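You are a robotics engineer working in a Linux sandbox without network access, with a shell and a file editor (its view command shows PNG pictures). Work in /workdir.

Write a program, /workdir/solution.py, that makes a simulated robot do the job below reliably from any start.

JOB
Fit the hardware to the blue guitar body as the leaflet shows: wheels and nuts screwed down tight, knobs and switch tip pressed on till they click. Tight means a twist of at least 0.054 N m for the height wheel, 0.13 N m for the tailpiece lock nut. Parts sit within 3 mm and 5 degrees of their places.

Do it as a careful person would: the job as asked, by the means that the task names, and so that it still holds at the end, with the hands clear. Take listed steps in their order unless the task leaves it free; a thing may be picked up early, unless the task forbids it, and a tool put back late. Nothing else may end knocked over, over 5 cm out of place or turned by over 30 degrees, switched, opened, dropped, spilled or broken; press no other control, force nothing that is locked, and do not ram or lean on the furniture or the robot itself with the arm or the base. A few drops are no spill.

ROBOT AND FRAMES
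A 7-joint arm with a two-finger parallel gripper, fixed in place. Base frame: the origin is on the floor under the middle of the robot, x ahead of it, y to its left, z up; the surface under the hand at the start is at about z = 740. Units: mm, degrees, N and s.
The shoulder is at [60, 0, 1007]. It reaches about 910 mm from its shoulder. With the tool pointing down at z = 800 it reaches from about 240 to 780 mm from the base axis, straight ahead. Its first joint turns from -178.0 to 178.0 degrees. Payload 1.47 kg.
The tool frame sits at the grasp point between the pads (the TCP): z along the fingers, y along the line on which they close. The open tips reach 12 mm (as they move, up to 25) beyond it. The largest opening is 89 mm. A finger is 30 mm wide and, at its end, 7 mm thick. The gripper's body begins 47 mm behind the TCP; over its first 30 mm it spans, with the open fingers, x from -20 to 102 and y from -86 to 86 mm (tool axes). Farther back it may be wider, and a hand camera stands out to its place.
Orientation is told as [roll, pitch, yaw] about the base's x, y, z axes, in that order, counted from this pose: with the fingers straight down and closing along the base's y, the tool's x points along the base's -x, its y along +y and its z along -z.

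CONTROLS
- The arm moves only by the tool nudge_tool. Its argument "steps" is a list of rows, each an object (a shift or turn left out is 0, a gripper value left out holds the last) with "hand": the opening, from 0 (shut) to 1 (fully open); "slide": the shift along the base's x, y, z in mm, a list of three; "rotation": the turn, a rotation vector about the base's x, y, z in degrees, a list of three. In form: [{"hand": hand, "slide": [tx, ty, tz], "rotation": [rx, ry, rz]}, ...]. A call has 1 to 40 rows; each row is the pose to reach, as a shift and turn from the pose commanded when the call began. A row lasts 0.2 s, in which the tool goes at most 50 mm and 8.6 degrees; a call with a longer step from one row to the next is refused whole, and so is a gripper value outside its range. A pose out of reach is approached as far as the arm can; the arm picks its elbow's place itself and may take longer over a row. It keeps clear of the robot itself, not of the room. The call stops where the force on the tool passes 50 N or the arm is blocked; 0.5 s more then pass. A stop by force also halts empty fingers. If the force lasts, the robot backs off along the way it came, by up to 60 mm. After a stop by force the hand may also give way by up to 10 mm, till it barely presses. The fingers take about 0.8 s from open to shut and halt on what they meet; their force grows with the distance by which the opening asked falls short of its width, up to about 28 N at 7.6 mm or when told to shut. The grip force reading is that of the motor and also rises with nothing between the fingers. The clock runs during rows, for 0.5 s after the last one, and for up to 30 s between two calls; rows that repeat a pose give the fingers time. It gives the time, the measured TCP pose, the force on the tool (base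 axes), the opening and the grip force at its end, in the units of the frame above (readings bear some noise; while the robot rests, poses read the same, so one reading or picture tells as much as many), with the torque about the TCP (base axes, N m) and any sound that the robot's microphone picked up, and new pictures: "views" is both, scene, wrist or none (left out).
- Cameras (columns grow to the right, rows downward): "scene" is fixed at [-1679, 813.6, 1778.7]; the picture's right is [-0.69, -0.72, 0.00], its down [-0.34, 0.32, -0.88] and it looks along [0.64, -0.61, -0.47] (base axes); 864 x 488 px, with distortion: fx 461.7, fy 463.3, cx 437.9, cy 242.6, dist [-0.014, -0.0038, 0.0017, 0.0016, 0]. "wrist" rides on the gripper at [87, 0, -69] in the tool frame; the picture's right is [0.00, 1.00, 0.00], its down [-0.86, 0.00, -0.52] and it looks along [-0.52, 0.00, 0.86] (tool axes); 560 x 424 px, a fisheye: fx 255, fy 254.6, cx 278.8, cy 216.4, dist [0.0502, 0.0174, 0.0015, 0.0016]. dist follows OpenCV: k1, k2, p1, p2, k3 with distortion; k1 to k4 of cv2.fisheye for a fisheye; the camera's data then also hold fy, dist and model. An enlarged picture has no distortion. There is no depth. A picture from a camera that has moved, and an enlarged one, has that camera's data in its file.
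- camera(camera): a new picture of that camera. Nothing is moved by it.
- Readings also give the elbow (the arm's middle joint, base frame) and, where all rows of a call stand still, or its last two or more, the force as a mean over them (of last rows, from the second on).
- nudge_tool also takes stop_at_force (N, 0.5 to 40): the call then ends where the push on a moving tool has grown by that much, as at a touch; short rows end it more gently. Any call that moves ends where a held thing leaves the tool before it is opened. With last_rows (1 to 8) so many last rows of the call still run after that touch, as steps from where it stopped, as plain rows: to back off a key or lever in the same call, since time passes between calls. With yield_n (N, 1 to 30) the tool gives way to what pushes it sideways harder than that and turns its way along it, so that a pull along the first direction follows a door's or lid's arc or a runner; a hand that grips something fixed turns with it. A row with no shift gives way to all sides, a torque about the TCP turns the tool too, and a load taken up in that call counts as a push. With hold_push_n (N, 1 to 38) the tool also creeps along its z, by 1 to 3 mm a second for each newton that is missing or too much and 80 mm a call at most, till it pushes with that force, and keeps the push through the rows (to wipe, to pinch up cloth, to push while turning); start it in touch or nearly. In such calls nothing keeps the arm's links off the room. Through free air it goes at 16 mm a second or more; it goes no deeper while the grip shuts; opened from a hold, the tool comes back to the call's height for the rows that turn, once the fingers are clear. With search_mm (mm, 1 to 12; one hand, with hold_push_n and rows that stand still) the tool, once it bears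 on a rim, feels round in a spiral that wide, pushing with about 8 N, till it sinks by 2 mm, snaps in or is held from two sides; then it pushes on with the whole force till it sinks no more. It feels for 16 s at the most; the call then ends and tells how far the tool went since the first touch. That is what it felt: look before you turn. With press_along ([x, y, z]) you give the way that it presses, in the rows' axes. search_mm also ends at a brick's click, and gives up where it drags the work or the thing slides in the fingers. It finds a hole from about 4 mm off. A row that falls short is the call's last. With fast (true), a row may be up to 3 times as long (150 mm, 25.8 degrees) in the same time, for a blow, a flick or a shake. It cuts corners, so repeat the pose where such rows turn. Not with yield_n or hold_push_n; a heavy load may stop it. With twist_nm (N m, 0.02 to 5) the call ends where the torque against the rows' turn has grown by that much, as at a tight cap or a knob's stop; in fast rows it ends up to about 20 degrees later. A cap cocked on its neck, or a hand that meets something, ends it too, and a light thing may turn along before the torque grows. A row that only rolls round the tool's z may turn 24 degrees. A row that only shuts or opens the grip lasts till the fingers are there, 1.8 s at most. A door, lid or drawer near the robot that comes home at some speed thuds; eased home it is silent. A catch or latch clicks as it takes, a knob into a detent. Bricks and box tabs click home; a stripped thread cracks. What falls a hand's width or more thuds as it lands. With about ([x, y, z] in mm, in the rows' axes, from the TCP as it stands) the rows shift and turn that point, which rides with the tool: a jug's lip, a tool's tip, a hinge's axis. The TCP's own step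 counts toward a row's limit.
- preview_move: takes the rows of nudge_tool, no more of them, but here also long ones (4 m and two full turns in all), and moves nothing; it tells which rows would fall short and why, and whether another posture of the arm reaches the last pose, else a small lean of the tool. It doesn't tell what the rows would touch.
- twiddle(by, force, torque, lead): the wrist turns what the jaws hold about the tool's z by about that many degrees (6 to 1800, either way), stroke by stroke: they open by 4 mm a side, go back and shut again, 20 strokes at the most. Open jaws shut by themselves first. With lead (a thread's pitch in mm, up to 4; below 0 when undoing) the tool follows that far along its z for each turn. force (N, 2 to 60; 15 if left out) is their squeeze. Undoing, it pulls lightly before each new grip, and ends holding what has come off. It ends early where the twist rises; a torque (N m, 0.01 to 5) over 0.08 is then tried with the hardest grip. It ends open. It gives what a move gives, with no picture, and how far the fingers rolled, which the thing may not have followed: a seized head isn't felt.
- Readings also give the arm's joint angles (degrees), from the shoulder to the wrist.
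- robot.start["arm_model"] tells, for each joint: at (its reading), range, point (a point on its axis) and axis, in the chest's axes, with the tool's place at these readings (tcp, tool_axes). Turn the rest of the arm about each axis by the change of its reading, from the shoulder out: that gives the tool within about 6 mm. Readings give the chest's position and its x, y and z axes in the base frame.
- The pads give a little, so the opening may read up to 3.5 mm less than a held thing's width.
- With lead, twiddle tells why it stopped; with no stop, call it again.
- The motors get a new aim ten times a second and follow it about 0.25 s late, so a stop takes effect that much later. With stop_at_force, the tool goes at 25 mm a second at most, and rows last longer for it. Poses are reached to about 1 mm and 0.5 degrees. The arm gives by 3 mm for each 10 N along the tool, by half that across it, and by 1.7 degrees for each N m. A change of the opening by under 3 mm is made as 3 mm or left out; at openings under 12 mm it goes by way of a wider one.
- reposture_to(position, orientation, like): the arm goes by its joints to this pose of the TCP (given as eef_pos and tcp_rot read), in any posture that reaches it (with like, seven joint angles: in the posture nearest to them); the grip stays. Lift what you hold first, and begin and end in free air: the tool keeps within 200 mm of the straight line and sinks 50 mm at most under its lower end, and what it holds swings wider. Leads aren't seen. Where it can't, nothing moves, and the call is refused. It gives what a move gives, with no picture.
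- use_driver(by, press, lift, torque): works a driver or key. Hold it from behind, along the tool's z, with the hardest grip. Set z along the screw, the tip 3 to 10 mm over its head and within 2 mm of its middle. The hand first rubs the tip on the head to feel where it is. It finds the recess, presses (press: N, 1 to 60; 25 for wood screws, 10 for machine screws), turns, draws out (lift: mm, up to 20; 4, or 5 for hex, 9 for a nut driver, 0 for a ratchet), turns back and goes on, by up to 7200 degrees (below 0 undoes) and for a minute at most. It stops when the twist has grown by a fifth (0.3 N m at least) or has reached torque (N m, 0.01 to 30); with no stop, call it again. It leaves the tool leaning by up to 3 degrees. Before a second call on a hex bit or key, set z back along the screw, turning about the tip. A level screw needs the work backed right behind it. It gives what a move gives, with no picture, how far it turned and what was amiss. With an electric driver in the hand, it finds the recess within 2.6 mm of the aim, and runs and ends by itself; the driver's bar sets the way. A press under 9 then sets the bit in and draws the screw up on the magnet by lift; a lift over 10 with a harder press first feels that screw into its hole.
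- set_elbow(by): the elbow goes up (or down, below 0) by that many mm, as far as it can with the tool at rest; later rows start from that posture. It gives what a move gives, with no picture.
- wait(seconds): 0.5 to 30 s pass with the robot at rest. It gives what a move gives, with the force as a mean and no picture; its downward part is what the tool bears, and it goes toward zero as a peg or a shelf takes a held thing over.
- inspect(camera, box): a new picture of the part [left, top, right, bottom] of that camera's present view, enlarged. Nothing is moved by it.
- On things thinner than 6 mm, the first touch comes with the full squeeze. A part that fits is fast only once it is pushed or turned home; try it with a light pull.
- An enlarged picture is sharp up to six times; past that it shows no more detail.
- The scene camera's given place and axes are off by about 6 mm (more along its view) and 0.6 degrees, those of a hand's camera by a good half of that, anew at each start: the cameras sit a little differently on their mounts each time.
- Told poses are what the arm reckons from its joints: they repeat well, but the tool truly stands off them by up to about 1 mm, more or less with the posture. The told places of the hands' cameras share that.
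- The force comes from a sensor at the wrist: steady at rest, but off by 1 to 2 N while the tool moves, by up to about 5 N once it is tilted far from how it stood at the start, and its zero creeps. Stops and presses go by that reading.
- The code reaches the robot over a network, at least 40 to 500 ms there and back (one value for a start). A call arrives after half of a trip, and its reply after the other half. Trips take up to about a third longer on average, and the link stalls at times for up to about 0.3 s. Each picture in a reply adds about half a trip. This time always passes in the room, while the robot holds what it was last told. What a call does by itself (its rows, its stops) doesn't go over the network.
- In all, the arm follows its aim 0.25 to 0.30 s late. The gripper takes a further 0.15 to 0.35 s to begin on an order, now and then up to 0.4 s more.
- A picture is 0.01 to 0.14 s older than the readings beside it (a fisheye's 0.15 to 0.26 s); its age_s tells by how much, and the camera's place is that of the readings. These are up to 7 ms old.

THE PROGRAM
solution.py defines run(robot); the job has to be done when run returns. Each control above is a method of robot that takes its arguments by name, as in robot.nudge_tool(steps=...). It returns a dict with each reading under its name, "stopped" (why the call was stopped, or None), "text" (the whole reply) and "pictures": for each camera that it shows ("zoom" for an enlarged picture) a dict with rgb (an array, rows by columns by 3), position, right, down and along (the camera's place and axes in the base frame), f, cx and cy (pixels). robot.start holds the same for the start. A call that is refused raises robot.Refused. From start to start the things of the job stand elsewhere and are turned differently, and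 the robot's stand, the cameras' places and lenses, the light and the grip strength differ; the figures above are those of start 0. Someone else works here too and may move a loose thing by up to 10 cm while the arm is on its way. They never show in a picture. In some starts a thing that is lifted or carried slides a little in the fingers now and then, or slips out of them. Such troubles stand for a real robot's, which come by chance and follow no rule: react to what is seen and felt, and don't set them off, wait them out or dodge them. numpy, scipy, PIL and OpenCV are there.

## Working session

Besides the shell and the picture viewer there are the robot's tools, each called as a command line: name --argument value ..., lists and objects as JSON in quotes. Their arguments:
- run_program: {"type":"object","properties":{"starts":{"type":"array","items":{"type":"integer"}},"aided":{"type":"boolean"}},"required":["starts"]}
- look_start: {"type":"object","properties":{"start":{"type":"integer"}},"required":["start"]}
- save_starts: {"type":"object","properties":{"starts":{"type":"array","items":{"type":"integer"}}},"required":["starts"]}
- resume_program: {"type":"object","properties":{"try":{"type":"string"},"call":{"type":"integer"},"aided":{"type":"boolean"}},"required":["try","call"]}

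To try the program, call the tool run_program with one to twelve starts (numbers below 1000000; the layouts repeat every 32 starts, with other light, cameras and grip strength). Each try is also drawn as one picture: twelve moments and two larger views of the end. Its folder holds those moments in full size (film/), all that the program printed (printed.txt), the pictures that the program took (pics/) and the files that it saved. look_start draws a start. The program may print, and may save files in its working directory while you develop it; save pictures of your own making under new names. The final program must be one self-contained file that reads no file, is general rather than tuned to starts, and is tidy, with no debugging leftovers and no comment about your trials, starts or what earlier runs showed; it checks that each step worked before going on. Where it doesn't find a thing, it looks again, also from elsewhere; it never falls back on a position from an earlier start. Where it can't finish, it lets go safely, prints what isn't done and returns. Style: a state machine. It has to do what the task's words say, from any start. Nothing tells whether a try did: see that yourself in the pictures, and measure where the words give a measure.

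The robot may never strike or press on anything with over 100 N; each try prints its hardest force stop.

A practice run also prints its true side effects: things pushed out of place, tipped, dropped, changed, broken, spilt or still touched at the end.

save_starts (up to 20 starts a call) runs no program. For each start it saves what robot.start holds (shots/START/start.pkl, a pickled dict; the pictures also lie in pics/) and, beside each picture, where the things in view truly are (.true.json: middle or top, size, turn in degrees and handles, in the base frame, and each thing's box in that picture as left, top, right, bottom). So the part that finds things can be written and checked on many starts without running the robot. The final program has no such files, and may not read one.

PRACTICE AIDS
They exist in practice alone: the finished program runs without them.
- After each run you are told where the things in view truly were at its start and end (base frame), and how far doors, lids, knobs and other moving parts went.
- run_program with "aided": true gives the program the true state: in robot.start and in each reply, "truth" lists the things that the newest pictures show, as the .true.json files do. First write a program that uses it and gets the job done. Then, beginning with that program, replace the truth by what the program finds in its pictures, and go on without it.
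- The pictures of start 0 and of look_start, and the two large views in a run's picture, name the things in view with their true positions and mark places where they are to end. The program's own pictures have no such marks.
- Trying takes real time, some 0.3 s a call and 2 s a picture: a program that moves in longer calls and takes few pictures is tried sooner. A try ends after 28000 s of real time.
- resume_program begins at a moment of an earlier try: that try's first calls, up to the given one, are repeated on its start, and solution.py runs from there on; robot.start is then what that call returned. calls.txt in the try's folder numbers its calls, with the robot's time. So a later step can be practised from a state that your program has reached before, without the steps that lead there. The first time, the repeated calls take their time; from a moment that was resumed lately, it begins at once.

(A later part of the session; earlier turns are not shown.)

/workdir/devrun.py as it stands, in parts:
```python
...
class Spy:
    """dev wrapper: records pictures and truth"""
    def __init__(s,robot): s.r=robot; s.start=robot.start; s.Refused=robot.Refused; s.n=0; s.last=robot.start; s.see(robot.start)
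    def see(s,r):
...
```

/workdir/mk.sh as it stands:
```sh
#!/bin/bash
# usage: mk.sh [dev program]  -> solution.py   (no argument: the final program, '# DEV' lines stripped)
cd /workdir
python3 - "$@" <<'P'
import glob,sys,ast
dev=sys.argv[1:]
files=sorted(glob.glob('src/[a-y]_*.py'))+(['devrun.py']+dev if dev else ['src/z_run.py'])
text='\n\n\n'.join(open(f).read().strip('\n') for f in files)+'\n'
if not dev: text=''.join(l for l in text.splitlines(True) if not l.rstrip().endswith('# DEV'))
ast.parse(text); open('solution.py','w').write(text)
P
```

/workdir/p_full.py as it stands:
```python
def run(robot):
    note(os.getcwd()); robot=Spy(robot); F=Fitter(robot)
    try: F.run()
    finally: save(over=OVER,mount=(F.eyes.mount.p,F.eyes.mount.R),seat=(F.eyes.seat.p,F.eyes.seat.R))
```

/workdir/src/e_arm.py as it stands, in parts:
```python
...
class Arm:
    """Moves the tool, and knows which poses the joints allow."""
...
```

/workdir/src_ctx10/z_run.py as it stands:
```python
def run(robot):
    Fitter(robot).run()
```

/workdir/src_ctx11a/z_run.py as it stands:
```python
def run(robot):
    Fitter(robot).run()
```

```bash
cd /workdir; cut -c1-170 runs/042_start205/log.txt | head -30; grep -n "\*\*\*\|poke\|press " runs/042_start205/log.txt | cut -c1-170; cat lg2
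```

```text
  plan [-510.4  210.5    0.4] T0 true [ 0.5 -0.6 -0.1] 0
  way 5
[6 1884s] PICK gold humbucker
  before grasp [ 0.21 -0.08 -0.  ] 0.89 568.00
  short -0.37 -0.37  gripped 38.00 of 37.90 F [ 0.2  0.3 -0.1] lean 60.00 moved [0.1 0.  0.3]
[13 1903s] RESTAGE gold humbucker
  set down short 0.33 lean 54.00 T 6.00 [-250.02 -133.83   34.92]
  plan [-250.3 -100.3   13.3] T0 true [-0.3  0.2 -0.1] 0
  way 0
[35 1954s] PICK gold humbucker
  before grasp [-0.42  0.14  0.  ] 0.82 611.20
  short -0.50 -0.50  gripped 38.00 of 37.90 F [-0.1  0.4  0.1] lean 0.00 moved [0.  0.1 0.2]
[41 1971s] HOVER gold humbucker
  in hand [ 0.55 -0.03  0.01] 0.86 free [ 0.2  -0.01  0.39] -0.22 true [0.7 0.2 0.3] 0
  place [ 0.08 -0.05 -0.  ] 0.79 36.00
  poke (0, 0) off [ 0.01 -0.61]  touch -3.87 [-0.1  0.  -1.4]  
  lowered -13.97 room 10.00 [ 0.4  0.1 -1.6]
[50 1994s] CHECK gold humbucker
  check 0.90 3  seat [0.08 0.18 0.02] 0.35 0.40
  plan [-325.9   -0.3   11.5] T0 true [-0.1 -0.6 -0.4] 0
  way 0
[63 2018s] PICK pickup ring
  before grasp [ 0.   -0.02  0.  ] 0.72 544.00
  short -0.10 -0.10  gripped 45.60 of 46.00 F [0.2 0.8 0. ] lean 0.00 moved [0.  0.1 0.3]
[69 2038s] HOVER pickup ring
  in hand [ 0.23 -0.09  0.01] 0.58 free [-0.02  0.    0.55] -0.13 true [0.6 0.8 0.7] 1
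  place [0.42 0.07 0.  ] 0.68 280.60
  poke (0, 0) off [0.24 0.08]  touch 5.91 [ 0.2  0.  -0.6]  
  lowered 5.91 room 0.00 [ 0.2  0.  -0.6]
[76 2058s] CHECK pickup ring
16:  poke (0, 0) off [ 0.01 -0.61]  touch -3.87 [-0.1  0.  -1.4]  
28:  poke (0, 0) off [0.24 0.08]  touch 5.91 [ 0.2  0.  -0.6]  
40:  poke (0, 0) off [-0.5   0.45]  touch 5.83 [ 0.5  0.2 -0.1]  
52:  poke (0, 0) off [-0.28 -0.44]  touch 10.75 [-0.1  0.3  0.1]  push 7.15 [-0.9  3.2  0.3]  
55:  press touch 3.68
57:  press 20 2.48 [-0.9  0.3  1.6] 1
75:  poke (0, 0) off [-0.15  0.2 ]  touch 8.24 [ 0.1 -0.1 -0.3]  
78:  press touch 3.75
80:  press 20 2.45 [0.1 0.4 0.1] 1
91:  poke (0, 0) off [0.07 0.27]  touch 10.27 [-0.2  0.2  0.1]  push 7.37 [-0.1  0.   0.1]  
94:  press touch 3.57
95:  press 20 3.57 [-1.2  0.3  2.1] 0
97:  press 29 2.37 [-0.5  0.2  1.7] 1
108:  poke (0, 0) off [-0.26  0.3 ]  touch 9.98 [-0.3  0.3  0. ]  push 7.39 [ 0.4  0.2 -0.1]  
111:  press touch 3.64
112:  press 20 3.64 [0.  0.3 2.3] 0
114:  press 29 2.44 [-0.4  0.7  2. ] 1
125:  poke (0, 0) off [-0.54 -0.3 ]  touch 3.63 [0.7 0.5 0.4]  
146:  poke (0, 0) off [-0.24  0.29]  touch 21.23 [ 1.5 -0.1  0.5]  push 19.89 [ 2.6 -0.3  2.1]  push 18.05 [ 1.1 -0.8  4. ]  
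149:  press touch 17.69
151:  press 20 11.19 [-5.  -0.9 13.5] 1
#!/bin/bash
# condensed log without repeated 'found' lines / switch ring
grep -v -e "^  found" -e PROFILE runs/$1/log.txt | cut -c1-170 | awk '/^\[/{printf "\n%s |", $0; next}{printf "%s |", $0}' | sed 's/the twist at the wrist rose to the torque asked for/TQ/g; s/; the commanded pose is now the measured one//g; s/ rss [0-9]* cpu [0-9]*//; s/before grasp/bg/; s/  */ /g' | cut -c1-${2:-600}
```

```bash
cd /workdir && ./mk.sh p_full.py && cp -r src src_ctx11b
```

```text
(no output)
```

run_program --starts '[16,17,18,19,20,21,238,236,233,230,226,234]' --aided false

```text
start 16: the program crashed; ended at 462 s after 174 calls; force stops 0; side effects: none; picture: runs/043_start16/film.png
truly, at the start (base frame, mm): gold humbucker middle [622.0, 414.0, 766.0], turned 162.0 degrees; pickup ring middle [486.0, 440.0, 764.0], turned -90.0 degrees; black humbucker middle [333.0, 322.0, 766.0], turned 11.0 degrees; pickup ring middle [486.0, 360.0, 764.0], turned -90.0 degrees; saddle bridge middle [340.0, 421.0, 760.0], turned -116.0 degrees; tailpiece middle [408.0, 504.0, 745.0], turned -94.0 degrees; tailpiece spacer middle [418.0, -240.0, 765.0], turned -90.0 degrees; tailpiece spacer middle [418.0, -295.0, 765.0], turned -90.0 degrees; switch ring middle [386.0, -365.0, 762.0], turned -90.0 degrees; height wheel middle [361.0, -240.0, 764.0], turned -90.0 degrees; tailpiece lock nut middle [302.0, -213.0, 745.0], turned -170.0 degrees; height wheel middle [361.0, -295.0, 764.0], turned -90.0 degrees; tailpiece lock nut middle [294.0, -304.0, 745.0], turned -70.0 degrees; amber speed knob middle [659.0, -300.0, 760.0], turned 8.0 degrees; amber speed knob middle [499.0, -223.0, 760.0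], turned -179.0 degrees; black speed knob middle [648.0, -203.0, 760.0], turned -60.0 degrees
truly, at the end (base frame, mm): gold humbucker middle [622.0, 414.0, 766.0], turned 162.0 degrees; pickup ring middle [486.0, 440.0, 764.0], turned -90.0 degrees; black humbucker middle [333.0, 322.0, 766.0], turned 11.0 degrees; pickup ring middle [486.0, 360.0, 764.0], turned -90.0 degrees; saddle bridge middle [340.0, 421.0, 760.0], turned -116.0 degrees; tailpiece middle [408.0, 504.0, 745.0], turned -94.0 degrees; tailpiece spacer middle [418.0, -240.0, 765.0], turned -90.0 degrees; tailpiece spacer middle [418.0, -295.0, 765.0], turned -90.0 degrees; switch ring middle [386.0, -365.0, 762.0], turned -90.0 degrees; height wheel middle [361.0, -240.0, 764.0], turned -90.0 degrees; tailpiece lock nut middle [302.0, -213.0, 745.0], turned -170.0 degrees; height wheel middle [361.0, -295.0, 764.0], turned -90.0 degrees; tailpiece lock nut middle [294.0, -304.0, 745.0], turned -70.0 degrees; amber speed knob middle [659.0, -300.0, 760.0], turned 8.0 degrees; amber speed knob middle [499.0, -223.0, 760.0], turned -179.0 degrees; black speed knob middle [648.0, -203.0, 760.0], turned -60.0 degrees
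Traceback (most recent call last):
  File "solution.py", line 2351, in run
    try: F.run()
         ~~~~~^^
  File "solution.py", line 1810, in run
    log(self, state)  # DEV
    ~~~^^^^^^^^^^^^^
  File "solution.py", line 2336, in log
    p=F.part; ts=[t for t in TRUTH.values() if KINDS.get(t['name']) is p.kind]; t=truth_of(F,p.kind,p.centre)
                                                                                  ~~~~~~~~^^^^^^^^^^^^^^^^^^^
  File "solution.py", line 2324, in truth_of
    c=[t for t in F.robot.truth if KINDS.get(t['name']) is kind]
                  ^^^^^^^^^^^^^
TypeError: 'function' object is not iterable

start 17: the program crashed; ended at 454 s after 161 calls; force stops 0; side effects: none; picture: runs/043_start17/film.png
truly, at the start (base frame, mm): gold humbucker middle [192.0, 730.0, 766.0], turned 103.0 degrees; pickup ring middle [103.0, 584.0, 764.0], turned -45.0 degrees; black humbucker middle [306.0, 581.0, 766.0], turned -54.0 degrees; pickup ring middle [160.0, 528.0, 764.0], turned -45.0 degrees; saddle bridge middle [61.0, 503.0, 760.0], turned -157.0 degrees; tailpiece middle [-42.0, 534.0, 745.0], turned -38.0 degrees; switch ring middle [602.0, -56.0, 762.0], turned -45.0 degrees; height wheel middle [496.0, 15.0, 764.0], turned -45.0 degrees; tailpiece lock nut middle [457.0, 21.0, 758.0], turned 52.0 degrees; height wheel middle [535.0, -24.0, 764.0], turned -45.0 degrees; tailpiece lock nut middle [368.0, 55.0, 745.0], turned -99.0 degrees; amber speed knob middle [598.0, 137.0, 760.0], turned 14.0 degrees; amber speed knob middle [469.0, -21.0, 760.0], turned 155.0 degrees; black speed knob middle [681.0, 108.0, 760.0], turned 21.0 degrees; black speed knob middle [689.0, 243.0, 760.0], turned 66.0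 degrees
truly, at the end (base frame, mm): pickup ring middle [103.0, 584.0, 764.0], turned -45.0 degrees; black humbucker middle [306.0, 581.0, 766.0], turned -54.0 degrees; pickup ring middle [160.0, 528.0, 764.0], turned -45.0 degrees; saddle bridge middle [61.0, 503.0, 760.0], turned -157.0 degrees; tailpiece spacer middle [536.0, 55.0, 765.0], turned -45.0 degrees; tailpiece spacer middle [575.0, 16.0, 765.0], turned -45.0 degrees; switch ring middle [602.0, -56.0, 762.0], turned -45.0 degrees; height wheel middle [496.0, 15.0, 764.0], turned -45.0 degrees; tailpiece lock nut middle [457.0, 21.0, 758.0], turned 52.0 degrees; height wheel middle [535.0, -24.0, 764.0], turned -45.0 degrees; tailpiece lock nut middle [368.0, 55.0, 745.0], turned -99.0 degrees; amber speed knob middle [598.0, 137.0, 760.0], turned 14.0 degrees; amber speed knob middle [469.0, -21.0, 760.0], turned 155.0 degrees; black speed knob middle [681.0, 108.0, 760.0], turned 21.0 degrees; black speed knob middle [689.0, 243.0, 760.0], turned 66.0 degrees; guitar body middle [390.0, 296.0, 788.0], turned -45.0 degrees
Traceback (most recent call last):
  File "solution.py", line 2351, in run
    try: F.run()
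         ~~~~~^^
  File "solution.py", line 1810, in run
    log(self, state)  # DEV
    ~~~^^^^^^^^^^^^^
  File "solution.py", line 2336, in log
    p=F.part; ts=[t for t in TRUTH.values() if KINDS.get(t['name']) is p.kind]; t=truth_of(F,p.kind,p.centre)
                                                                                  ~~~~~~~~^^^^^^^^^^^^^^^^^^^
  File "solution.py", line 2324, in truth_of
    c=[t for t in F.robot.truth if KINDS.get(t['name']) is kind]
                  ^^^^^^^^^^^^^
TypeError: 'function' object is not iterable

start 18: the program crashed; ended at 418 s after 150 calls; force stops 0; side effects: none; picture: runs/043_start18/film.png
truly, at the start (base frame, mm): gold humbucker middle [219.0, 663.0, 766.0], turned 56.0 degrees; pickup ring middle [174.0, 584.0, 764.0], turned -45.0 degrees; black humbucker middle [303.0, 586.0, 766.0], turned 65.0 degrees; pickup ring middle [231.0, 527.0, 764.0], turned -45.0 degrees; saddle bridge middle [37.0, 479.0, 760.0], turned -166.0 degrees; tailpiece middle [142.0, 453.0, 758.0], turned -45.0 degrees; tailpiece spacer middle [607.0, 55.0, 765.0], turned -45.0 degrees; tailpiece spacer middle [646.0, 16.0, 765.0], turned -45.0 degrees; switch ring middle [672.0, -56.0, 762.0], turned -45.0 degrees; height wheel middle [566.0, 15.0, 764.0], turned -45.0 degrees; tailpiece lock nut middle [753.0, 240.0, 758.0], turned -48.0 degrees; height wheel middle [605.0, -24.0, 764.0], turned -45.0 degrees; tailpiece lock nut middle [793.0, 188.0, 758.0], turned -124.0 degrees; amber speed knob middle [677.0, 81.0, 760.0], turned -45.0 degrees; amber speed knob middle [643.0, 108.0, 760.0], turned -141.0 degrees; black speed knob middle [740.0, 188.0, 760.0], turned -45.0 degrees
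truly, at the end (base frame, mm): pickup ring middle [174.0, 584.0, 764.0], turned -45.0 degrees; black humbucker middle [303.0, 586.0, 766.0], turned 65.0 degrees; pickup ring middle [231.0, 527.0, 764.0], turned -45.0 degrees; saddle bridge middle [37.0, 479.0, 760.0], turned -166.0 degrees; tailpiece middle [142.0, 453.0, 758.0], turned -45.0 degrees; tailpiece spacer middle [607.0, 55.0, 765.0], turned -45.0 degrees; tailpiece spacer middle [646.0, 16.0, 765.0], turned -45.0 degrees; switch ring middle [672.0, -56.0, 762.0], turned -45.0 degrees; height wheel middle [566.0, 15.0, 764.0], turned -45.0 degrees; tailpiece lock nut middle [753.0, 240.0, 758.0], turned -48.0 degrees; height wheel middle [605.0, -24.0, 764.0], turned -45.0 degrees; tailpiece lock nut middle [793.0, 188.0, 758.0], turned -124.0 degrees; amber speed knob middle [677.0, 81.0, 760.0], turned -45.0 degrees; amber speed knob middle [643.0, 108.0, 760.0], turned -141.0 degrees; black speed knob middle [740.0, 188.0, 760.0], turned -45.0 degrees; black speed knob middle [739.0, 115.0, 760.0], turned -119.0 degrees
Traceback (most recent call last):
  File "solution.py", line 2351, in run
    try: F.run()
         ~~~~~^^
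  File "solution.py", line 1810, in run
    log(self, state)  # DEV
    ~~~^^^^^^^^^^^^^
  File "solution.py", line 2336, in log
    p=F.part; ts=[t for t in TRUTH.values() if KINDS.get(t['name']) is p.kind]; t=truth_of(F,p.kind,p.centre)
                                                                                  ~~~~~~~~^^^^^^^^^^^^^^^^^^^
  File "solution.py", line 2324, in truth_of
    c=[t for t in F.robot.truth if KINDS.get(t['name']) is kind]
                  ^^^^^^^^^^^^^
TypeError: 'function' object is not iterable

start 19: the program crashed; ended at 414 s after 149 calls; force stops 0; side effects: none; picture: runs/043_start19/film.png
truly, at the start (base frame, mm): gold humbucker middle [611.0, 429.0, 766.0], turned -154.0 degrees; pickup ring middle [486.0, 390.0, 764.0], turned -90.0 degrees; black humbucker middle [492.0, 236.0, 766.0], turned 113.0 degrees; pickup ring middle [486.0, 310.0, 764.0], turned -90.0 degrees; saddle bridge middle [386.0, 421.0, 760.0], turned -153.0 degrees; tailpiece middle [325.0, 324.0, 758.0], turned -17.0 degrees; tailpiece spacer middle [418.0, -290.0, 765.0], turned -90.0 degrees; tailpiece spacer middle [418.0, -345.0, 765.0], turned -90.0 degrees; switch ring middle [386.0, -415.0, 762.0], turned -90.0 degrees; height wheel middle [361.0, -290.0, 764.0], turned -90.0 degrees; tailpiece lock nut middle [544.0, -275.0, 758.0], turned -34.0 degrees; height wheel middle [361.0, -345.0, 764.0], turned -90.0 degrees; tailpiece lock nut middle [478.0, -255.0, 758.0], turned 7.0 degrees; amber speed knob middle [526.0, -325.0, 760.0], turned 43.0 degrees; amber speed knob middle [672.0, -203.0, 753.0], turned 106.0 degrees; black speed knob middle [593.0, -309.0, 760.0], turned -36.0 degrees
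truly, at the end (base frame, mm): pickup ring middle [486.0, 390.0, 764.0], turned -90.0 degrees; black humbucker middle [492.0, 236.0, 766.0], turned 113.0 degrees; pickup ring middle [486.0, 310.0, 764.0], turned -90.0 degrees; saddle bridge middle [386.0, 421.0, 760.0], turned -153.0 degrees; tailpiece middle [325.0, 324.0, 758.0], turned -17.0 degrees; tailpiece spacer middle [418.0, -290.0, 765.0], turned -90.0 degrees; tailpiece spacer middle [418.0, -345.0, 765.0], turned -90.0 degrees; switch ring middle [386.0, -415.0, 762.0], turned -90.0 degrees; height wheel middle [361.0, -290.0, 764.0], turned -90.0 degrees; tailpiece lock nut middle [544.0, -275.0, 758.0], turned -34.0 degrees; height wheel middle [361.0, -345.0, 764.0], turned -90.0 degrees; tailpiece lock nut middle [478.0, -255.0, 758.0], turned 7.0 degrees; amber speed knob middle [526.0, -325.0, 760.0], turned 43.0 degrees; amber speed knob middle [672.0, -203.0, 753.0], turned 106.0 degrees; black speed knob middle [593.0, -309.0, 760.0], turned -36.0 degrees; black speed knob middle [638.0, -345.0, 760.0], turned -97.0 degrees
Traceback (most recent call last):
  File "solution.py", line 2351, in run
    try: F.run()
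         ~~~~~^^
  File "solution.py", line 1810, in run
    log(self, state)  # DEV
    ~~~^^^^^^^^^^^^^
  File "solution.py", line 2336, in log
    p=F.part; ts=[t for t in TRUTH.values() if KINDS.get(t['name']) is p.kind]; t=truth_of(F,p.kind,p.centre)
                                                                                  ~~~~~~~~^^^^^^^^^^^^^^^^^^^
  File "solution.py", line 2324, in truth_of
    c=[t for t in F.robot.truth if KINDS.get(t['name']) is kind]
                  ^^^^^^^^^^^^^
TypeError: 'function' object is not iterable

start 20: the program crashed; ended at 430 s after 153 calls; force stops 0; side effects: none; picture: runs/043_start20/film.png
truly, at the start (base frame, mm): gold humbucker middle [644.0, 393.0, 766.0], turned -144.0 degrees; pickup ring middle [486.0, 390.0, 764.0], turned -90.0 degrees; black humbucker middle [625.0, 291.0, 766.0], turned -140.0 degrees; pickup ring middle [486.0, 310.0, 764.0], turned -90.0 degrees; saddle bridge middle [316.0, 386.0, 760.0], turned -165.0 degrees; tailpiece middle [371.0, 320.0, 758.0], turned -90.0 degrees; tailpiece spacer middle [418.0, -290.0, 765.0], turned -90.0 degrees; tailpiece spacer middle [418.0, -345.0, 765.0], turned -90.0 degrees; switch ring middle [386.0, -415.0, 762.0], turned -90.0 degrees; height wheel middle [361.0, -290.0, 764.0], turned -90.0 degrees; tailpiece lock nut middle [467.0, -337.0, 758.0], turned -15.0 degrees; height wheel middle [361.0, -345.0, 764.0], turned -90.0 degrees; tailpiece lock nut middle [554.0, -297.0, 758.0], turned 99.0 degrees; amber speed knob middle [301.0, -327.0, 753.0], turned -156.0 degrees; amber speed knob middle [561.0, -255.0, 760.0], turned -106.0 degrees; black speed knob middle [672.0, -356.0, 753.0], turned -107.0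 degrees
truly, at the end (base frame, mm): pickup ring middle [486.0, 390.0, 764.0], turned -90.0 degrees; black humbucker middle [625.0, 291.0, 766.0], turned -140.0 degrees; pickup ring middle [486.0, 310.0, 764.0], turned -90.0 degrees; saddle bridge middle [316.0, 386.0, 760.0], turned -165.0 degrees; tailpiece middle [371.0, 320.0, 758.0], turned -90.0 degrees; tailpiece spacer middle [418.0, -290.0, 765.0], turned -90.0 degrees; tailpiece spacer middle [418.0, -345.0, 765.0], turned -90.0 degrees; switch ring middle [386.0, -415.0, 762.0], turned -90.0 degrees; height wheel middle [361.0, -290.0, 764.0], turned -90.0 degrees; tailpiece lock nut middle [467.0, -337.0, 758.0], turned -15.0 degrees; height wheel middle [361.0, -345.0, 764.0], turned -90.0 degrees; tailpiece lock nut middle [554.0, -297.0, 758.0], turned 99.0 degrees; amber speed knob middle [301.0, -327.0, 753.0], turned -156.0 degrees; amber speed knob middle [561.0, -255.0, 760.0], turned -106.0 degrees; black speed knob middle [672.0, -356.0, 753.0], turned -107.0 degrees; black speed knob middle [671.0, -162.0, 754.0], turned 172.0 degrees
Traceback (most recent call last):
  File "solution.py", line 2351, in run
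    try: F.run()
         ~~~~~^^
  File "solution.py", line 1810, in run
    log(self, state)  # DEV
    ~~~^^^^^^^^^^^^^
  File "solution.py", line 2336, in log
    p=F.part; ts=[t for t in TRUTH.values() if KINDS.get(t['name']) is p.kind]; t=truth_of(F,p.kind,p.centre)
                                                                                  ~~~~~~~~^^^^^^^^^^^^^^^^^^^
  File "solution.py", line 2324, in truth_of
    c=[t for t in F.robot.truth if KINDS.get(t['name']) is kind]
                  ^^^^^^^^^^^^^
TypeError: 'function' object is not iterable

start 21: the program crashed; ended at 442 s after 143 calls; force stops 0; side effects: none; picture: runs/043_start21/film.png
truly, at the start (base frame, mm): gold humbucker middle [132.0, 622.0, 766.0], turned 129.0 degrees; pickup ring middle [174.0, 725.0, 764.0], turned -45.0 degrees; black humbucker middle [331.0, 738.0, 766.0], turned 141.0 degrees; pickup ring middle [231.0, 669.0, 764.0], turned -45.0 degrees; saddle bridge middle [47.0, 679.0, 756.0], turned -86.0 degrees; tailpiece middle [85.0, 571.0, 758.0], turned 37.0 degrees; switch ring middle [672.0, 86.0, 762.0], turned -45.0 degrees; height wheel middle [566.0, 156.0, 764.0], turned -45.0 degrees; tailpiece lock nut middle [668.0, 319.0, 758.0], turned -68.0 degrees; height wheel middle [605.0, 117.0, 764.0], turned -45.0 degrees; tailpiece lock nut middle [520.0, 109.0, 748.0], turned -54.0 degrees; amber speed knob middle [669.0, 516.0, 747.0], turned 86.0 degrees; amber speed knob middle [783.0, 308.0, 760.0], turned 156.0 degrees; black speed knob middle [741.0, 362.0, 760.0], turned -7.0 degrees; black speed knob middle [639.0, 281.0, 760.0], turned 52.0 degrees
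truly, at the end (base frame, mm): gold humbucker middle [132.0, 622.0, 766.0], turned 129.0 degrees; pickup ring middle [174.0, 725.0, 764.0], turned -45.0 degrees; black humbucker middle [331.0, 738.0, 766.0], turned 141.0 degrees; pickup ring middle [231.0, 669.0, 764.0], turned -45.0 degrees; saddle bridge middle [47.0, 679.0, 756.0], turned -86.0 degrees; tailpiece middle [85.0, 571.0, 758.0], turned 37.0 degrees; tailpiece spacer middle [607.0, 197.0, 765.0], turned -45.0 degrees; tailpiece spacer middle [646.0, 158.0, 765.0], turned -45.0 degrees; switch ring middle [672.0, 86.0, 762.0], turned -45.0 degrees; height wheel middle [566.0, 156.0, 764.0], turned -45.0 degrees; tailpiece lock nut middle [668.0, 319.0, 758.0], turned -68.0 degrees; height wheel middle [605.0, 117.0, 764.0], turned -45.0 degrees; tailpiece lock nut middle [520.0, 109.0, 748.0], turned -54.0 degrees; amber speed knob middle [669.0, 516.0, 747.0], turned 86.0 degrees; amber speed knob middle [783.0, 308.0, 760.0], turned 156.0 degrees; black speed knob middle [741.0, 362.0, 760.0], turned -7.0 degrees
Traceback (most recent call last):
  File "solution.py", line 2351, in run
    try: F.run()
         ~~~~~^^
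  File "solution.py", line 1810, in run
    log(self, state)  # DEV
    ~~~^^^^^^^^^^^^^
  File "solution.py", line 2336, in log
    p=F.part; ts=[t for t in TRUTH.values() if KINDS.get(t['name']) is p.kind]; t=truth_of(F,p.kind,p.centre)
                                                                                  ~~~~~~~~^^^^^^^^^^^^^^^^^^^
  File "solution.py", line 2324, in truth_of
    c=[t for t in F.robot.truth if KINDS.get(t['name']) is kind]
                  ^^^^^^^^^^^^^
TypeError: 'function' object is not iterable

start 238: the program crashed; ended at 489 s after 156 calls; force stops 0; side effects: none; picture: runs/043_start238/film.png
truly, at the start (base frame, mm): gold humbucker middle [645.0, 405.0, 761.0], turned -77.0 degrees; pickup ring middle [486.0, 340.0, 764.0], turned -90.0 degrees; black humbucker middle [596.0, 190.0, 766.0], turned -53.0 degrees; pickup ring middle [486.0, 260.0, 764.0], turned -90.0 degrees; saddle bridge middle [337.0, 395.0, 757.0], turned -48.0 degrees; tailpiece middle [371.0, 270.0, 758.0], turned -90.0 degrees; tailpiece spacer middle [418.0, -340.0, 765.0], turned -90.0 degrees; tailpiece spacer middle [418.0, -395.0, 765.0], turned -90.0 degrees; switch ring middle [386.0, -465.0, 762.0], turned -90.0 degrees; height wheel middle [361.0, -340.0, 764.0], turned -90.0 degrees; tailpiece lock nut middle [299.0, -165.0, 748.0], turned -93.0 degrees; height wheel middle [361.0, -395.0, 764.0], turned -90.0 degrees; tailpiece lock nut middle [559.0, -392.0, 758.0], turned -108.0 degrees; amber speed knob middle [677.0, -292.0, 747.0], turned 106.0 degrees; amber speed knob middle [322.0, -354.0, 760.0], turned -160.0 degrees; black speed knob middle [516.0, -383.0, 760.0], turned 26.0 degrees
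truly, at the end (base frame, mm): gold humbucker middle [645.0, 405.0, 761.0], turned -77.0 degrees; pickup ring middle [486.0, 340.0, 764.0], turned -90.0 degrees; pickup ring middle [486.0, 260.0, 764.0], turned -90.0 degrees; saddle bridge middle [337.0, 395.0, 757.0], turned -48.0 degrees; tailpiece middle [371.0, 270.0, 758.0], turned -90.0 degrees; tailpiece spacer middle [418.0, -340.0, 765.0], turned -90.0 degrees; tailpiece spacer middle [418.0, -395.0, 765.0], turned -90.0 degrees; switch ring middle [386.0, -465.0, 762.0], turned -90.0 degrees; height wheel middle [361.0, -340.0, 764.0], turned -90.0 degrees; tailpiece lock nut middle [299.0, -165.0, 748.0], turned -93.0 degrees; height wheel middle [361.0, -395.0, 764.0], turned -90.0 degrees; tailpiece lock nut middle [559.0, -392.0, 758.0], turned -108.0 degrees; amber speed knob middle [677.0, -292.0, 747.0], turned 106.0 degrees; amber speed knob middle [322.0, -354.0, 760.0], turned -160.0 degrees; black speed knob middle [516.0, -383.0, 760.0], turned 26.0 degrees; black speed knob middle [625.0, -334.0, 760.0], turned 51.0 degrees
Traceback (most recent call last):
  File "solution.py", line 2351, in run
    try: F.run()
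         ~~~~~^^
  File "solution.py", line 1810, in run
    log(self, state)  # DEV
    ~~~^^^^^^^^^^^^^
  File "solution.py", line 2336, in log
    p=F.part; ts=[t for t in TRUTH.values() if KINDS.get(t['name']) is p.kind]; t=truth_of(F,p.kind,p.centre)
                                                                                  ~~~~~~~~^^^^^^^^^^^^^^^^^^^
  File "solution.py", line 2324, in truth_of
    c=[t for t in F.robot.truth if KINDS.get(t['name']) is kind]
                  ^^^^^^^^^^^^^
TypeError: 'function' object is not iterable

start 236: the program crashed; ended at 543 s after 209 calls; force stops 0; side effects: none; picture: runs/043_start236/film.png
truly, at the start (base frame, mm): gold humbucker middle [527.0, 368.0, 766.0], turned -156.0 degrees; pickup ring middle [436.0, 340.0, 764.0], turned -90.0 degrees; black humbucker middle [551.0, 260.0, 766.0], turned -90.0 degrees; pickup ring middle [436.0, 260.0, 764.0], turned -90.0 degrees; saddle bridge middle [319.0, 354.0, 760.0], turned 31.0 degrees; tailpiece middle [321.0, 270.0, 758.0], turned -90.0 degrees; tailpiece spacer middle [368.0, -340.0, 765.0], turned -90.0 degrees; tailpiece spacer middle [368.0, -395.0, 765.0], turned -90.0 degrees; switch ring middle [336.0, -465.0, 762.0], turned -90.0 degrees; height wheel middle [311.0, -340.0, 764.0], turned -90.0 degrees; tailpiece lock nut middle [326.0, -305.0, 758.0], turned 107.0 degrees; height wheel middle [311.0, -395.0, 764.0], turned -90.0 degrees; tailpiece lock nut middle [437.0, -385.0, 758.0], turned -40.0 degrees; amber speed knob middle [274.0, -402.0, 760.0], turned -1.0 degrees; amber speed knob middle [407.0, -332.0, 760.0], turned -46.0 degrees; black speed knob middle [455.0, -315.0, 760.0], turned -117.0 degrees
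truly, at the end (base frame, mm): gold humbucker middle [527.0, 368.0, 766.0], turned -156.0 degrees; pickup ring middle [436.0, 340.0, 764.0], turned -90.0 degrees; black humbucker middle [551.0, 260.0, 766.0], turned -90.0 degrees; pickup ring middle [436.0, 260.0, 764.0], turned -90.0 degrees; saddle bridge middle [319.0, 354.0, 760.0], turned 31.0 degrees; tailpiece middle [321.0, 270.0, 758.0], turned -90.0 degrees; tailpiece spacer middle [368.0, -340.0, 765.0], turned -90.0 degrees; tailpiece spacer middle [368.0, -395.0, 765.0], turned -90.0 degrees; switch ring middle [336.0, -465.0, 762.0], turned -90.0 degrees; height wheel middle [311.0, -340.0, 764.0], turned -90.0 degrees; tailpiece lock nut middle [326.0, -305.0, 758.0], turned 107.0 degrees; height wheel middle [311.0, -395.0, 764.0], turned -90.0 degrees; tailpiece lock nut middle [437.0, -385.0, 758.0], turned -40.0 degrees; amber speed knob middle [274.0, -402.0, 760.0], turned -1.0 degrees; amber speed knob middle [407.0, -332.0, 760.0], turned -46.0 degrees; black speed knob middle [455.0, -315.0, 760.0], turned -117.0 degrees
Trouble in TRUE_CAMERA: the body's fittings are not where its outline puts them
Traceback (most recent call last):
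  File "solution.py", line 2351, in run
    try: F.run()
         ~~~~~^^
  File "solution.py", line 1810, in run
    log(self, state)  # DEV
    ~~~^^^^^^^^^^^^^
  File "solution.py", line 2336, in log
    p=F.part; ts=[t for t in TRUTH.values() if KINDS.get(t['name']) is p.kind]; t=truth_of(F,p.kind,p.centre)
                                                                                  ~~~~~~~~^^^^^^^^^^^^^^^^^^^
  File "solution.py", line 2324, in truth_of
    c=[t for t in F.robot.truth if KINDS.get(t['name']) is kind]
                  ^^^^^^^^^^^^^
TypeError: 'function' object is not iterable

start 233: the program crashed; ended at 404 s after 158 calls; force stops 0; side effects: none; picture: runs/043_start233/film.png
truly, at the start (base frame, mm): gold humbucker middle [633.0, 501.0, 766.0], turned 73.0 degrees; pickup ring middle [486.0, 490.0, 764.0], turned -90.0 degrees; black humbucker middle [613.0, 364.0, 766.0], turned -109.0 degrees; pickup ring middle [486.0, 410.0, 764.0], turned -90.0 degrees; saddle bridge middle [530.0, 575.0, 746.0], turned 122.0 degrees; tailpiece middle [371.0, 420.0, 758.0], turned -90.0 degrees; tailpiece spacer middle [418.0, -190.0, 765.0], turned -90.0 degrees; tailpiece spacer middle [418.0, -245.0, 765.0], turned -90.0 degrees; switch ring middle [386.0, -315.0, 762.0], turned -90.0 degrees; height wheel middle [361.0, -190.0, 764.0], turned -90.0 degrees; height wheel middle [361.0, -245.0, 764.0], turned -90.0 degrees; tailpiece lock nut middle [316.0, -246.0, 758.0], turned 99.0 degrees; amber speed knob middle [691.0, -208.0, 747.0], turned -167.0 degrees; amber speed knob middle [645.0, -160.0, 760.0], turned -167.0 degrees; black speed knob middle [457.0, -229.0, 760.0], turned -151.0 degrees; black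 speed knob middle [341.0, -154.0, 760.0], turned -177.0 degrees
truly, at the end (base frame, mm): black humbucker middle [613.0, 364.0, 766.0], turned -109.0 degrees; tailpiece middle [371.0, 420.0, 758.0], turned -90.0 degrees; tailpiece spacer middle [418.0, -190.0, 765.0], turned -90.0 degrees; tailpiece spacer middle [418.0, -245.0, 765.0], turned -90.0 degrees; switch ring middle [386.0, -315.0, 762.0], turned -90.0 degrees; height wheel middle [361.0, -190.0, 764.0], turned -90.0 degrees; height wheel middle [361.0, -245.0, 764.0], turned -90.0 degrees; tailpiece lock nut middle [316.0, -246.0, 758.0], turned 99.0 degrees; amber speed knob middle [691.0, -208.0, 747.0], turned -167.0 degrees; amber speed knob middle [645.0, -160.0, 760.0], turned -167.0 degrees; black speed knob middle [457.0, -229.0, 760.0], turned -151.0 degrees; black speed knob middle [341.0, -154.0, 760.0], turned -177.0 degrees; switch tip middle [321.0, -276.0, 758.0], turned -11.0 degrees; guitar body middle [485.0, 84.0, 788.0], turned -90.0 degrees; body work board middle [486.0, 85.0, 752.0], turned -90.0 degrees; care kit work board middle [516.0, -85.0, 576.0], turned -90.0 degrees
Traceback (most recent call last):
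  File "solution.py", line 2351, in run
    try: F.run()
         ~~~~~^^
  File "solution.py", line 1810, in run
    log(self, state)  # DEV
    ~~~^^^^^^^^^^^^^
  File "solution.py", line 2336, in log
    p=F.part; ts=[t for t in TRUTH.values() if KINDS.get(t['name']) is p.kind]; t=truth_of(F,p.kind,p.centre)
                                                                                  ~~~~~~~~^^^^^^^^^^^^^^^^^^^
  File "solution.py", line 2324, in truth_of
    c=[t for t in F.robot.truth if KINDS.get(t['name']) is kind]
                  ^^^^^^^^^^^^^
TypeError: 'function' object is not iterable

start 230: the program crashed; ended at 443 s after 152 calls; force stops 0; side effects: none; picture: runs/043_start230/film.png
truly, at the start (base frame, mm): gold humbucker middle [220.0, 630.0, 766.0], turned -45.0 degrees; pickup ring middle [139.0, 549.0, 764.0], turned -45.0 degrees; black humbucker middle [350.0, 544.0, 766.0], turned 133.0 degrees; pickup ring middle [195.0, 492.0, 764.0], turned -45.0 degrees; saddle bridge middle [141.0, 646.0, 754.0], turned -8.0 degrees; tailpiece middle [37.0, 486.0, 758.0], turned -2.0 degrees; switch ring middle [637.0, -91.0, 762.0], turned -45.0 degrees; height wheel middle [531.0, -21.0, 764.0], turned -45.0 degrees; tailpiece lock nut middle [438.0, -39.0, 745.0], turned -94.0 degrees; height wheel middle [570.0, -59.0, 764.0], turned -45.0 degrees; tailpiece lock nut middle [357.0, 41.0, 745.0], turned -66.0 degrees; amber speed knob middle [692.0, 126.0, 760.0], turned -78.0 degrees; amber speed knob middle [657.0, 12.0, 760.0], turned 68.0 degrees; black speed knob middle [682.0, 178.0, 760.0], turned -41.0 degrees; black speed knob middle [718.0, 240.0, 747.0], turned -61.0 degrees; guitar body middle [425.0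, 261.0, 788.0], turned -45.0 degrees
truly, at the end (base frame, mm): pickup ring middle [139.0, 549.0, 764.0], turned -45.0 degrees; pickup ring middle [195.0, 492.0, 764.0], turned -45.0 degrees; tailpiece middle [37.0, 486.0, 758.0], turned -2.0 degrees; tailpiece spacer middle [571.0, 20.0, 765.0], turned -45.0 degrees; tailpiece spacer middle [610.0, -19.0, 765.0], turned -45.0 degrees; switch ring middle [637.0, -91.0, 762.0], turned -45.0 degrees; height wheel middle [531.0, -21.0, 764.0], turned -45.0 degrees; tailpiece lock nut middle [438.0, -39.0, 745.0], turned -94.0 degrees; height wheel middle [570.0, -59.0, 764.0], turned -45.0 degrees; tailpiece lock nut middle [357.0, 41.0, 745.0], turned -66.0 degrees; amber speed knob middle [692.0, 126.0, 760.0], turned -78.0 degrees; amber speed knob middle [657.0, 12.0, 760.0], turned 68.0 degrees; black speed knob middle [682.0, 178.0, 760.0], turned -41.0 degrees; black speed knob middle [718.0, 240.0, 747.0], turned -61.0 degrees; guitar body middle [425.0, 261.0, 788.0], turned -45.0 degrees; body work board middle [425.0, 262.0, 752.0], turned -45.0 degrees
Traceback (most recent call last):
  File "solution.py", line 2351, in run
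    try: F.run()
         ~~~~~^^
  File "solution.py", line 1810, in run
    log(self, state)  # DEV
    ~~~^^^^^^^^^^^^^
  File "solution.py", line 2336, in log
    p=F.part; ts=[t for t in TRUTH.values() if KINDS.get(t['name']) is p.kind]; t=truth_of(F,p.kind,p.centre)
                                                                                  ~~~~~~~~^^^^^^^^^^^^^^^^^^^
  File "solution.py", line 2324, in truth_of
    c=[t for t in F.robot.truth if KINDS.get(t['name']) is kind]
                  ^^^^^^^^^^^^^
TypeError: 'function' object is not iterable

start 226: the program crashed; ended at 425 s after 144 calls; force stops 0; side effects: none; picture: runs/043_start226/film.png
truly, at the start (base frame, mm): gold humbucker middle [73.0, 639.0, 763.0], turned 51.0 degrees; pickup ring middle [174.0, 655.0, 764.0], turned -45.0 degrees; black humbucker middle [344.0, 611.0, 766.0], turned 134.0 degrees; pickup ring middle [231.0, 598.0, 764.0], turned -45.0 degrees; saddle bridge middle [45.0, 556.0, 760.0], turned 121.0 degrees; tailpiece middle [285.0, 759.0, 758.0], turned -179.0 degrees; tailpiece spacer middle [607.0, 126.0, 765.0], turned -45.0 degrees; tailpiece spacer middle [646.0, 87.0, 765.0], turned -45.0 degrees; switch ring middle [672.0, 15.0, 762.0], turned -45.0 degrees; height wheel middle [566.0, 86.0, 764.0], turned -45.0 degrees; tailpiece lock nut middle [790.0, 261.0, 758.0], turned -106.0 degrees; height wheel middle [605.0, 47.0, 764.0], turned -45.0 degrees; tailpiece lock nut middle [738.0, 226.0, 758.0], turned 175.0 degrees; amber speed knob middle [749.0, 353.0, 747.0], turned 112.0 degrees; amber speed knob middle [667.0, 435.0, 747.0], turned 169.0 degrees; black speed knob middle [705.0, 269.0, 760.0], turned -102.0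 degrees
truly, at the end (base frame, mm): gold humbucker middle [73.0, 639.0, 763.0], turned 51.0 degrees; pickup ring middle [174.0, 655.0, 764.0], turned -45.0 degrees; black humbucker middle [344.0, 611.0, 766.0], turned 134.0 degrees; pickup ring middle [231.0, 598.0, 764.0], turned -45.0 degrees; saddle bridge middle [45.0, 556.0, 760.0], turned 121.0 degrees; tailpiece spacer middle [607.0, 126.0, 765.0], turned -45.0 degrees; tailpiece spacer middle [646.0, 87.0, 765.0], turned -45.0 degrees; switch ring middle [672.0, 15.0, 762.0], turned -45.0 degrees; height wheel middle [566.0, 86.0, 764.0], turned -45.0 degrees; height wheel middle [605.0, 47.0, 764.0], turned -45.0 degrees; tailpiece lock nut middle [738.0, 226.0, 758.0], turned 175.0 degrees; amber speed knob middle [749.0, 353.0, 747.0], turned 112.0 degrees; black speed knob middle [705.0, 269.0, 760.0], turned -102.0 degrees; black speed knob middle [701.0, 187.0, 760.0], turned -155.0 degrees; switch tip middle [644.0, -26.0, 758.0], turned 128.0 degrees; guitar body middle [460.0, 367.0, 788.0], turned -45.0 degrees
Traceback (most recent call last):
  File "solution.py", line 2351, in run
    try: F.run()
         ~~~~~^^
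  File "solution.py", line 1810, in run
    log(self, state)  # DEV
    ~~~^^^^^^^^^^^^^
  File "solution.py", line 2336, in log
    p=F.part; ts=[t for t in TRUTH.values() if KINDS.get(t['name']) is p.kind]; t=truth_of(F,p.kind,p.centre)
                                                                                  ~~~~~~~~^^^^^^^^^^^^^^^^^^^
  File "solution.py", line 2324, in truth_of
    c=[t for t in F.robot.truth if KINDS.get(t['name']) is kind]
                  ^^^^^^^^^^^^^
TypeError: 'function' object is not iterable

start 234: the program crashed; ended at 460 s after 171 calls; force stops 0; side effects: none; picture: runs/043_start234/film.png
truly, at the start (base frame, mm): gold humbucker middle [585.0, 503.0, 762.0], turned 63.0 degrees; pickup ring middle [486.0, 440.0, 764.0], turned -90.0 degrees; black humbucker middle [601.0, 360.0, 766.0], turned -90.0 degrees; pickup ring middle [486.0, 360.0, 764.0], turned -90.0 degrees; saddle bridge middle [315.0, 493.0, 757.0], turned 61.0 degrees; tailpiece middle [345.0, 389.0, 758.0], turned 136.0 degrees; tailpiece spacer middle [418.0, -240.0, 765.0], turned -90.0 degrees; tailpiece spacer middle [418.0, -295.0, 765.0], turned -90.0 degrees; switch ring middle [386.0, -365.0, 762.0], turned -90.0 degrees; height wheel middle [361.0, -240.0, 764.0], turned -90.0 degrees; tailpiece lock nut middle [485.0, -285.0, 758.0], turned 44.0 degrees; height wheel middle [361.0, -295.0, 764.0], turned -90.0 degrees; tailpiece lock nut middle [326.0, -283.0, 758.0], turned -49.0 degrees; amber speed knob middle [300.0, -170.0, 753.0], turned 140.0 degrees; amber speed knob middle [657.0, -263.0, 760.0], turned 136.0 degrees; black speed knob middle [597.0, -294.0, 760.0], turned 113.0 degrees
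truly, at the end (base frame, mm): gold humbucker middle [585.0, 503.0, 762.0], turned 63.0 degrees; pickup ring middle [486.0, 440.0, 764.0], turned -90.0 degrees; black humbucker middle [601.0, 360.0, 766.0], turned -90.0 degrees; pickup ring middle [486.0, 360.0, 764.0], turned -90.0 degrees; saddle bridge middle [315.0, 493.0, 757.0], turned 61.0 degrees; tailpiece middle [345.0, 389.0, 758.0], turned 136.0 degrees; tailpiece spacer middle [418.0, -240.0, 765.0], turned -90.0 degrees; tailpiece spacer middle [418.0, -295.0, 765.0], turned -90.0 degrees; switch ring middle [386.0, -365.0, 762.0], turned -90.0 degrees; height wheel middle [361.0, -240.0, 764.0], turned -90.0 degrees; tailpiece lock nut middle [485.0, -285.0, 758.0], turned 44.0 degrees; height wheel middle [361.0, -295.0, 764.0], turned -90.0 degrees; tailpiece lock nut middle [326.0, -283.0, 758.0], turned -49.0 degrees; amber speed knob middle [300.0, -170.0, 753.0], turned 140.0 degrees; amber speed knob middle [657.0, -263.0, 760.0], turned 136.0 degrees; black speed knob middle [597.0, -294.0, 760.0], turned 113.0 degrees
Traceback (most recent call last):
  File "solution.py", line 2351, in run
    try: F.run()
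         ~~~~~^^
  File "solution.py", line 1810, in run
    log(self, state)  # DEV
    ~~~^^^^^^^^^^^^^
  File "solution.py", line 2336, in log
    p=F.part; ts=[t for t in TRUTH.values() if KINDS.get(t['name']) is p.kind]; t=truth_of(F,p.kind,p.centre)
                                                                                  ~~~~~~~~^^^^^^^^^^^^^^^^^^^
  File "solution.py", line 2324, in truth_of
    c=[t for t in F.robot.truth if KINDS.get(t['name']) is kind]
                  ^^^^^^^^^^^^^
TypeError: 'function' object is not iterable
```

```bash
cd /workdir && sed -i 's/def __init__(s,robot): s.r=robot;/def __init__(s,robot): s.truth=[]; s.r=robot;/' devrun.py; for r in runs/043_*; do echo $r $(grep -c found $r/log.txt) $(grep found $r/log.txt | sed 's/  found //; s/ \[.*\]//; s/humbucker/hb/' | tr '\n' ','); done; head -8 runs/043_start236/log.txt | cut -c1-200; ls runs/043_start236 runs/043_start236/pics | head -60 | tr '\n' ' '; cat src/h_body.py
```

```text
runs/043_start16 11 gold hb T0,amber knob T0,bridge T0,black knob T0,amber knob T0,black hb T0,black knob T0,lock nut T0,tailpiece T8,lock nut T0,switch tip T89,
runs/043_start17 11 gold hb T0,amber knob T0,bridge T0,amber knob T0,tailpiece T0,black knob T0,black knob T0,black hb T0,lock nut T0,lock nut T0,switch tip T89,
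runs/043_start18 11 amber knob T0,gold hb T0,amber knob T0,black hb T0,black knob T0,tailpiece T0,black knob T0,bridge T0,lock nut T0,lock nut T0,switch tip T89,
runs/043_start19 11 gold hb T0,tailpiece T0,black knob T0,bridge T0,amber knob T0,black hb T0,black knob T0,lock nut T0,amber knob T44,lock nut T0,switch tip T89,
runs/043_start20 11 gold hb T0,tailpiece T0,black hb T0,lock nut T0,lock nut T0,bridge T0,black knob T43,amber knob T50,amber knob T0,black knob T44,switch tip T89,
runs/043_start21 11 gold hb T0,black hb T0,black knob T0,lock nut T89,bridge T17,amber knob T0,amber knob T0,black knob T0,lock nut T0,tailpiece T0,switch tip T89,
runs/043_start226 11 gold hb T16,tailpiece T0,black knob T0,bridge T0,black knob T0,amber knob T0,amber knob T0,lock nut T0,lock nut T0,switch tip T89,black hb T0,
runs/043_start230 11 gold hb T0,bridge T16,amber knob T0,amber knob T0,black knob T0,tailpiece T0,black knob T0,lock nut T180,lock nut T180,switch tip T89,black hb T0,
runs/043_start233 11 gold hb T0,tailpiece T0,bridge T90,amber knob T180,black knob T0,black knob T0,amber knob T0,black hb T0,lock nut T0,switch tip T89,lock nut T0,
runs/043_start234 11 gold hb T16,tailpiece T0,bridge T23,black hb T0,amber knob T0,lock nut T0,black knob T0,amber knob T47,black knob T89,lock nut T0,switch tip T89,
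runs/043_start236 11 gold hb T0,amber knob T0,tailpiece T0,black knob T0,lock nut T0,amber knob T0,bridge T0,lock nut T0,black hb T0,switch tip T89,black knob T0,
runs/043_start238 11 gold hb T34,tailpiece T0,bridge T19,amber knob T0,black hb T0,black knob T0,black knob T0,lock nut T90,amber knob T0,lock nut T0,switch tip T89,
  /workdir/runs/043_start236
[0 0s] FIND_BODY 
[9 20s] TRUE_CAMERA  rss 117 cpu 2
*** Trouble in TRUE_CAMERA: the body's fittings are not where its outline puts them
[41 92s] RECOVER 
[42 95s] FIND_BODY 
[54 114s] TRUE_CAMERA  rss 189 cpu 4
[91 191s] SURVEY  rss 196 cpu 7
runs/043_start236: calls.txt ckpt.pkl data.pkl film film.png log.txt pics printed.txt solution.py trace.txt  runs/043_start236/pics: 000_scene.json 000_scene.png 000_wrist.json 000_wrist.png 004_zoom.json 004_zoom.png 006_zoom.json 006_zoom.png 009_zoom.json 009_zoom.png 012_zoom.json 012_zoom.png 015_zoom.json 015_zoom.png 022_zoom.json 022_zoom.png 024_zoom.json 024_zoom.png 027_zoom.json 027_zoom.png 029_zoom.json 029_zoom.png 032_zoom.json 032_zoom.png 034_zoom.json 034_zoom.png 037_zoom.json 037_zoom.png 039_zoom.json 039_zoom.png 042_zoom.json 042_zoom.png 046_zoom.json 046_zoom.png 050_zoom.json 050_zoom.png 054_zoom.json 054_zoom.png 059_wrist.json 059_wrist.png 062_zoom.json 062_zoom.png 065_zoom.json 065_zoom.png 067_zoom.json 067_zoom.png 069_zoom.json # ---------------------------------------------------------------- finding the body and truing the camera

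ROUGH_BENCH = 740.0


def rough_body(rgb, project):
    """The body's pose to a few millimetres from its blue, and how well it matched (1 at best)."""
    step, low, z = 5.0, np.array([-500.0, -1000.0]), ROUGH_BENCH + BOARD_HEIGHT + BODY_HEIGHT
    cells = np.dstack(np.meshgrid(np.arange(320), np.arange(400)))
    colour = sample(rgb.astype(np.float32), project(np.dstack([cells * step + low, np.full(cells.shape[:2], z)])))
    blue = (colour[..., 2] - colour[..., 0]) / (colour[..., 2] + colour[..., 0] + 20) > 0.15
    unknown = (colour.max(-1) < 45) | (colour.min(-1) > 190)
    evidence = np.where(blue, 1, np.where(unknown, 0, -1)).astype(np.float32)
    best = (-1.0, None)
    for yaw in range(0, 360, 3):
        inside = np.zeros((105, 105), np.uint8)
        outline = level(BODY_OUTLINE) @ turn(Z, yaw).T
        cv2.fillPoly(inside, [np.rint((outline[:, :2] / step + 52) * 16).astype(np.int32)], 1, shift=4)
        template = 2.0 * inside - cv2.dilate(inside, np.ones((9, 9), np.uint8))
        _, score, _, at = cv2.minMaxLoc(cv2.matchTemplate(evidence, template.astype(np.float32), cv2.TM_CCORR))
        if score / np.abs(template).sum() > best[0]:
            best = (score / np.abs(template).sum(), Pose([*(np.add(at, 52) * step + low), z], turn(Z, yaw)))
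    return best[1], best[0]


def calibrate(body, views):
    """Fits the body's pose, at the height it has, and the camera's error on its mount together."""
    edges, mount = EXACT_EDGES, Pose()
    maps = [EdgeMap(view, 2, round(6 * view.scale(body.p))) for view in views]
    stiffness = 8 / np.r_[20, 20, 0.001, np.radians([0.05, 0.05, 5]), [4] * 3, np.radians([0.5] * 3)] ** 2
    for reach in (14, 14, 7, 7, 4, 4, 2, 2, 1, 1, 0.6, 0.6, 0.6):
        off = np.r_[np.zeros(3), np.cross(body.axis, Z), -mount.p, -np.radians(turn_vector(mount.R))]
        H, g = np.diag(stiffness), stiffness * off
        for view, edge_map in zip(views, maps):
            shift = edge_map.best_shift(edges, body) if reach > 2 else np.zeros(2)
            points, normal, gap, found, weight, scale = match_edges(edges, body, view, min(reach, 2), behind(), shift)
            J = np.hstack(edge_equations(points, normal, view, body.p))
            w = trust(gap, found, weight, min(reach, 2), scale) / (1 + (np.linalg.norm(shift) / scale / reach * 2) ** 2) ** 2
            H += J.T @ (J * w[:, None])
            g += J.T @ (w * (gap + normal @ shift))
        step = np.linalg.solve(H, g)
        body = Pose(body.p + step[:3], spin(step[3:6]) @ body.R)
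        mount = mount @ Pose(step[6:9], spin(step[9:]))
        for view in views:
            view.camera = view.told @ mount
    return body, mount


def patch(frame, u, v, z=0.0):
    """A grid of points over ranges of a frame's x and y."""
    return frame @ level(np.dstack(np.meshgrid(np.linspace(*u, 5), np.linspace(*v, 5))).reshape(-1, 2), z)


def leaflet_edge(world, view):
    """The middle of the leaflet's front edge on the bench, from where its white paper begins; or None."""
    u, v = np.arange(-400, 560, 2.0), np.arange(178, 330, 1.0)
    grid = world.board @ np.dstack([*np.meshgrid(u, v), np.full((len(v), len(u)), -BOARD_HEIGHT)])
    colour = sample(view.rgb, view.project(grid)).astype(float)
    bench = np.median(colour[:20][colour[:20].max(-1) > 0], 0)
    paper = (colour.min(-1) > 1.3 * bench.min()) & (np.ptp(colour / bench.mean(), axis=-1) < 0.25 * colour.mean(-1) / bench.mean())
    paper = cv2.morphologyEx(paper.astype(np.uint8), cv2.MORPH_OPEN, np.ones((3, 21), np.uint8))
    columns = np.flatnonzero(paper.any(0))
    front = np.column_stack([u[columns], v[paper.argmax(0)[columns]]])
    best = np.zeros(len(front), bool)
    for a, b in zip(front[::4], front[50::4]):
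        on_line = np.abs(np.cross(level(front - a), unit(level([b - a])))[:, 2]) < 2.5
        best = on_line if on_line.sum() > best.sum() and abs(bearing(b - a)) < 20 else best
    if best.sum() < 100:
        return None
    slope, offset = np.polyfit(*front[best].T, 1)
    middle = (front[best, 0].min() + front[best, 0].max()) / 2
    return world.board @ Pose((middle, slope * middle + offset, -BOARD_HEIGHT), turn(Z, bearing((1, slope))))
```

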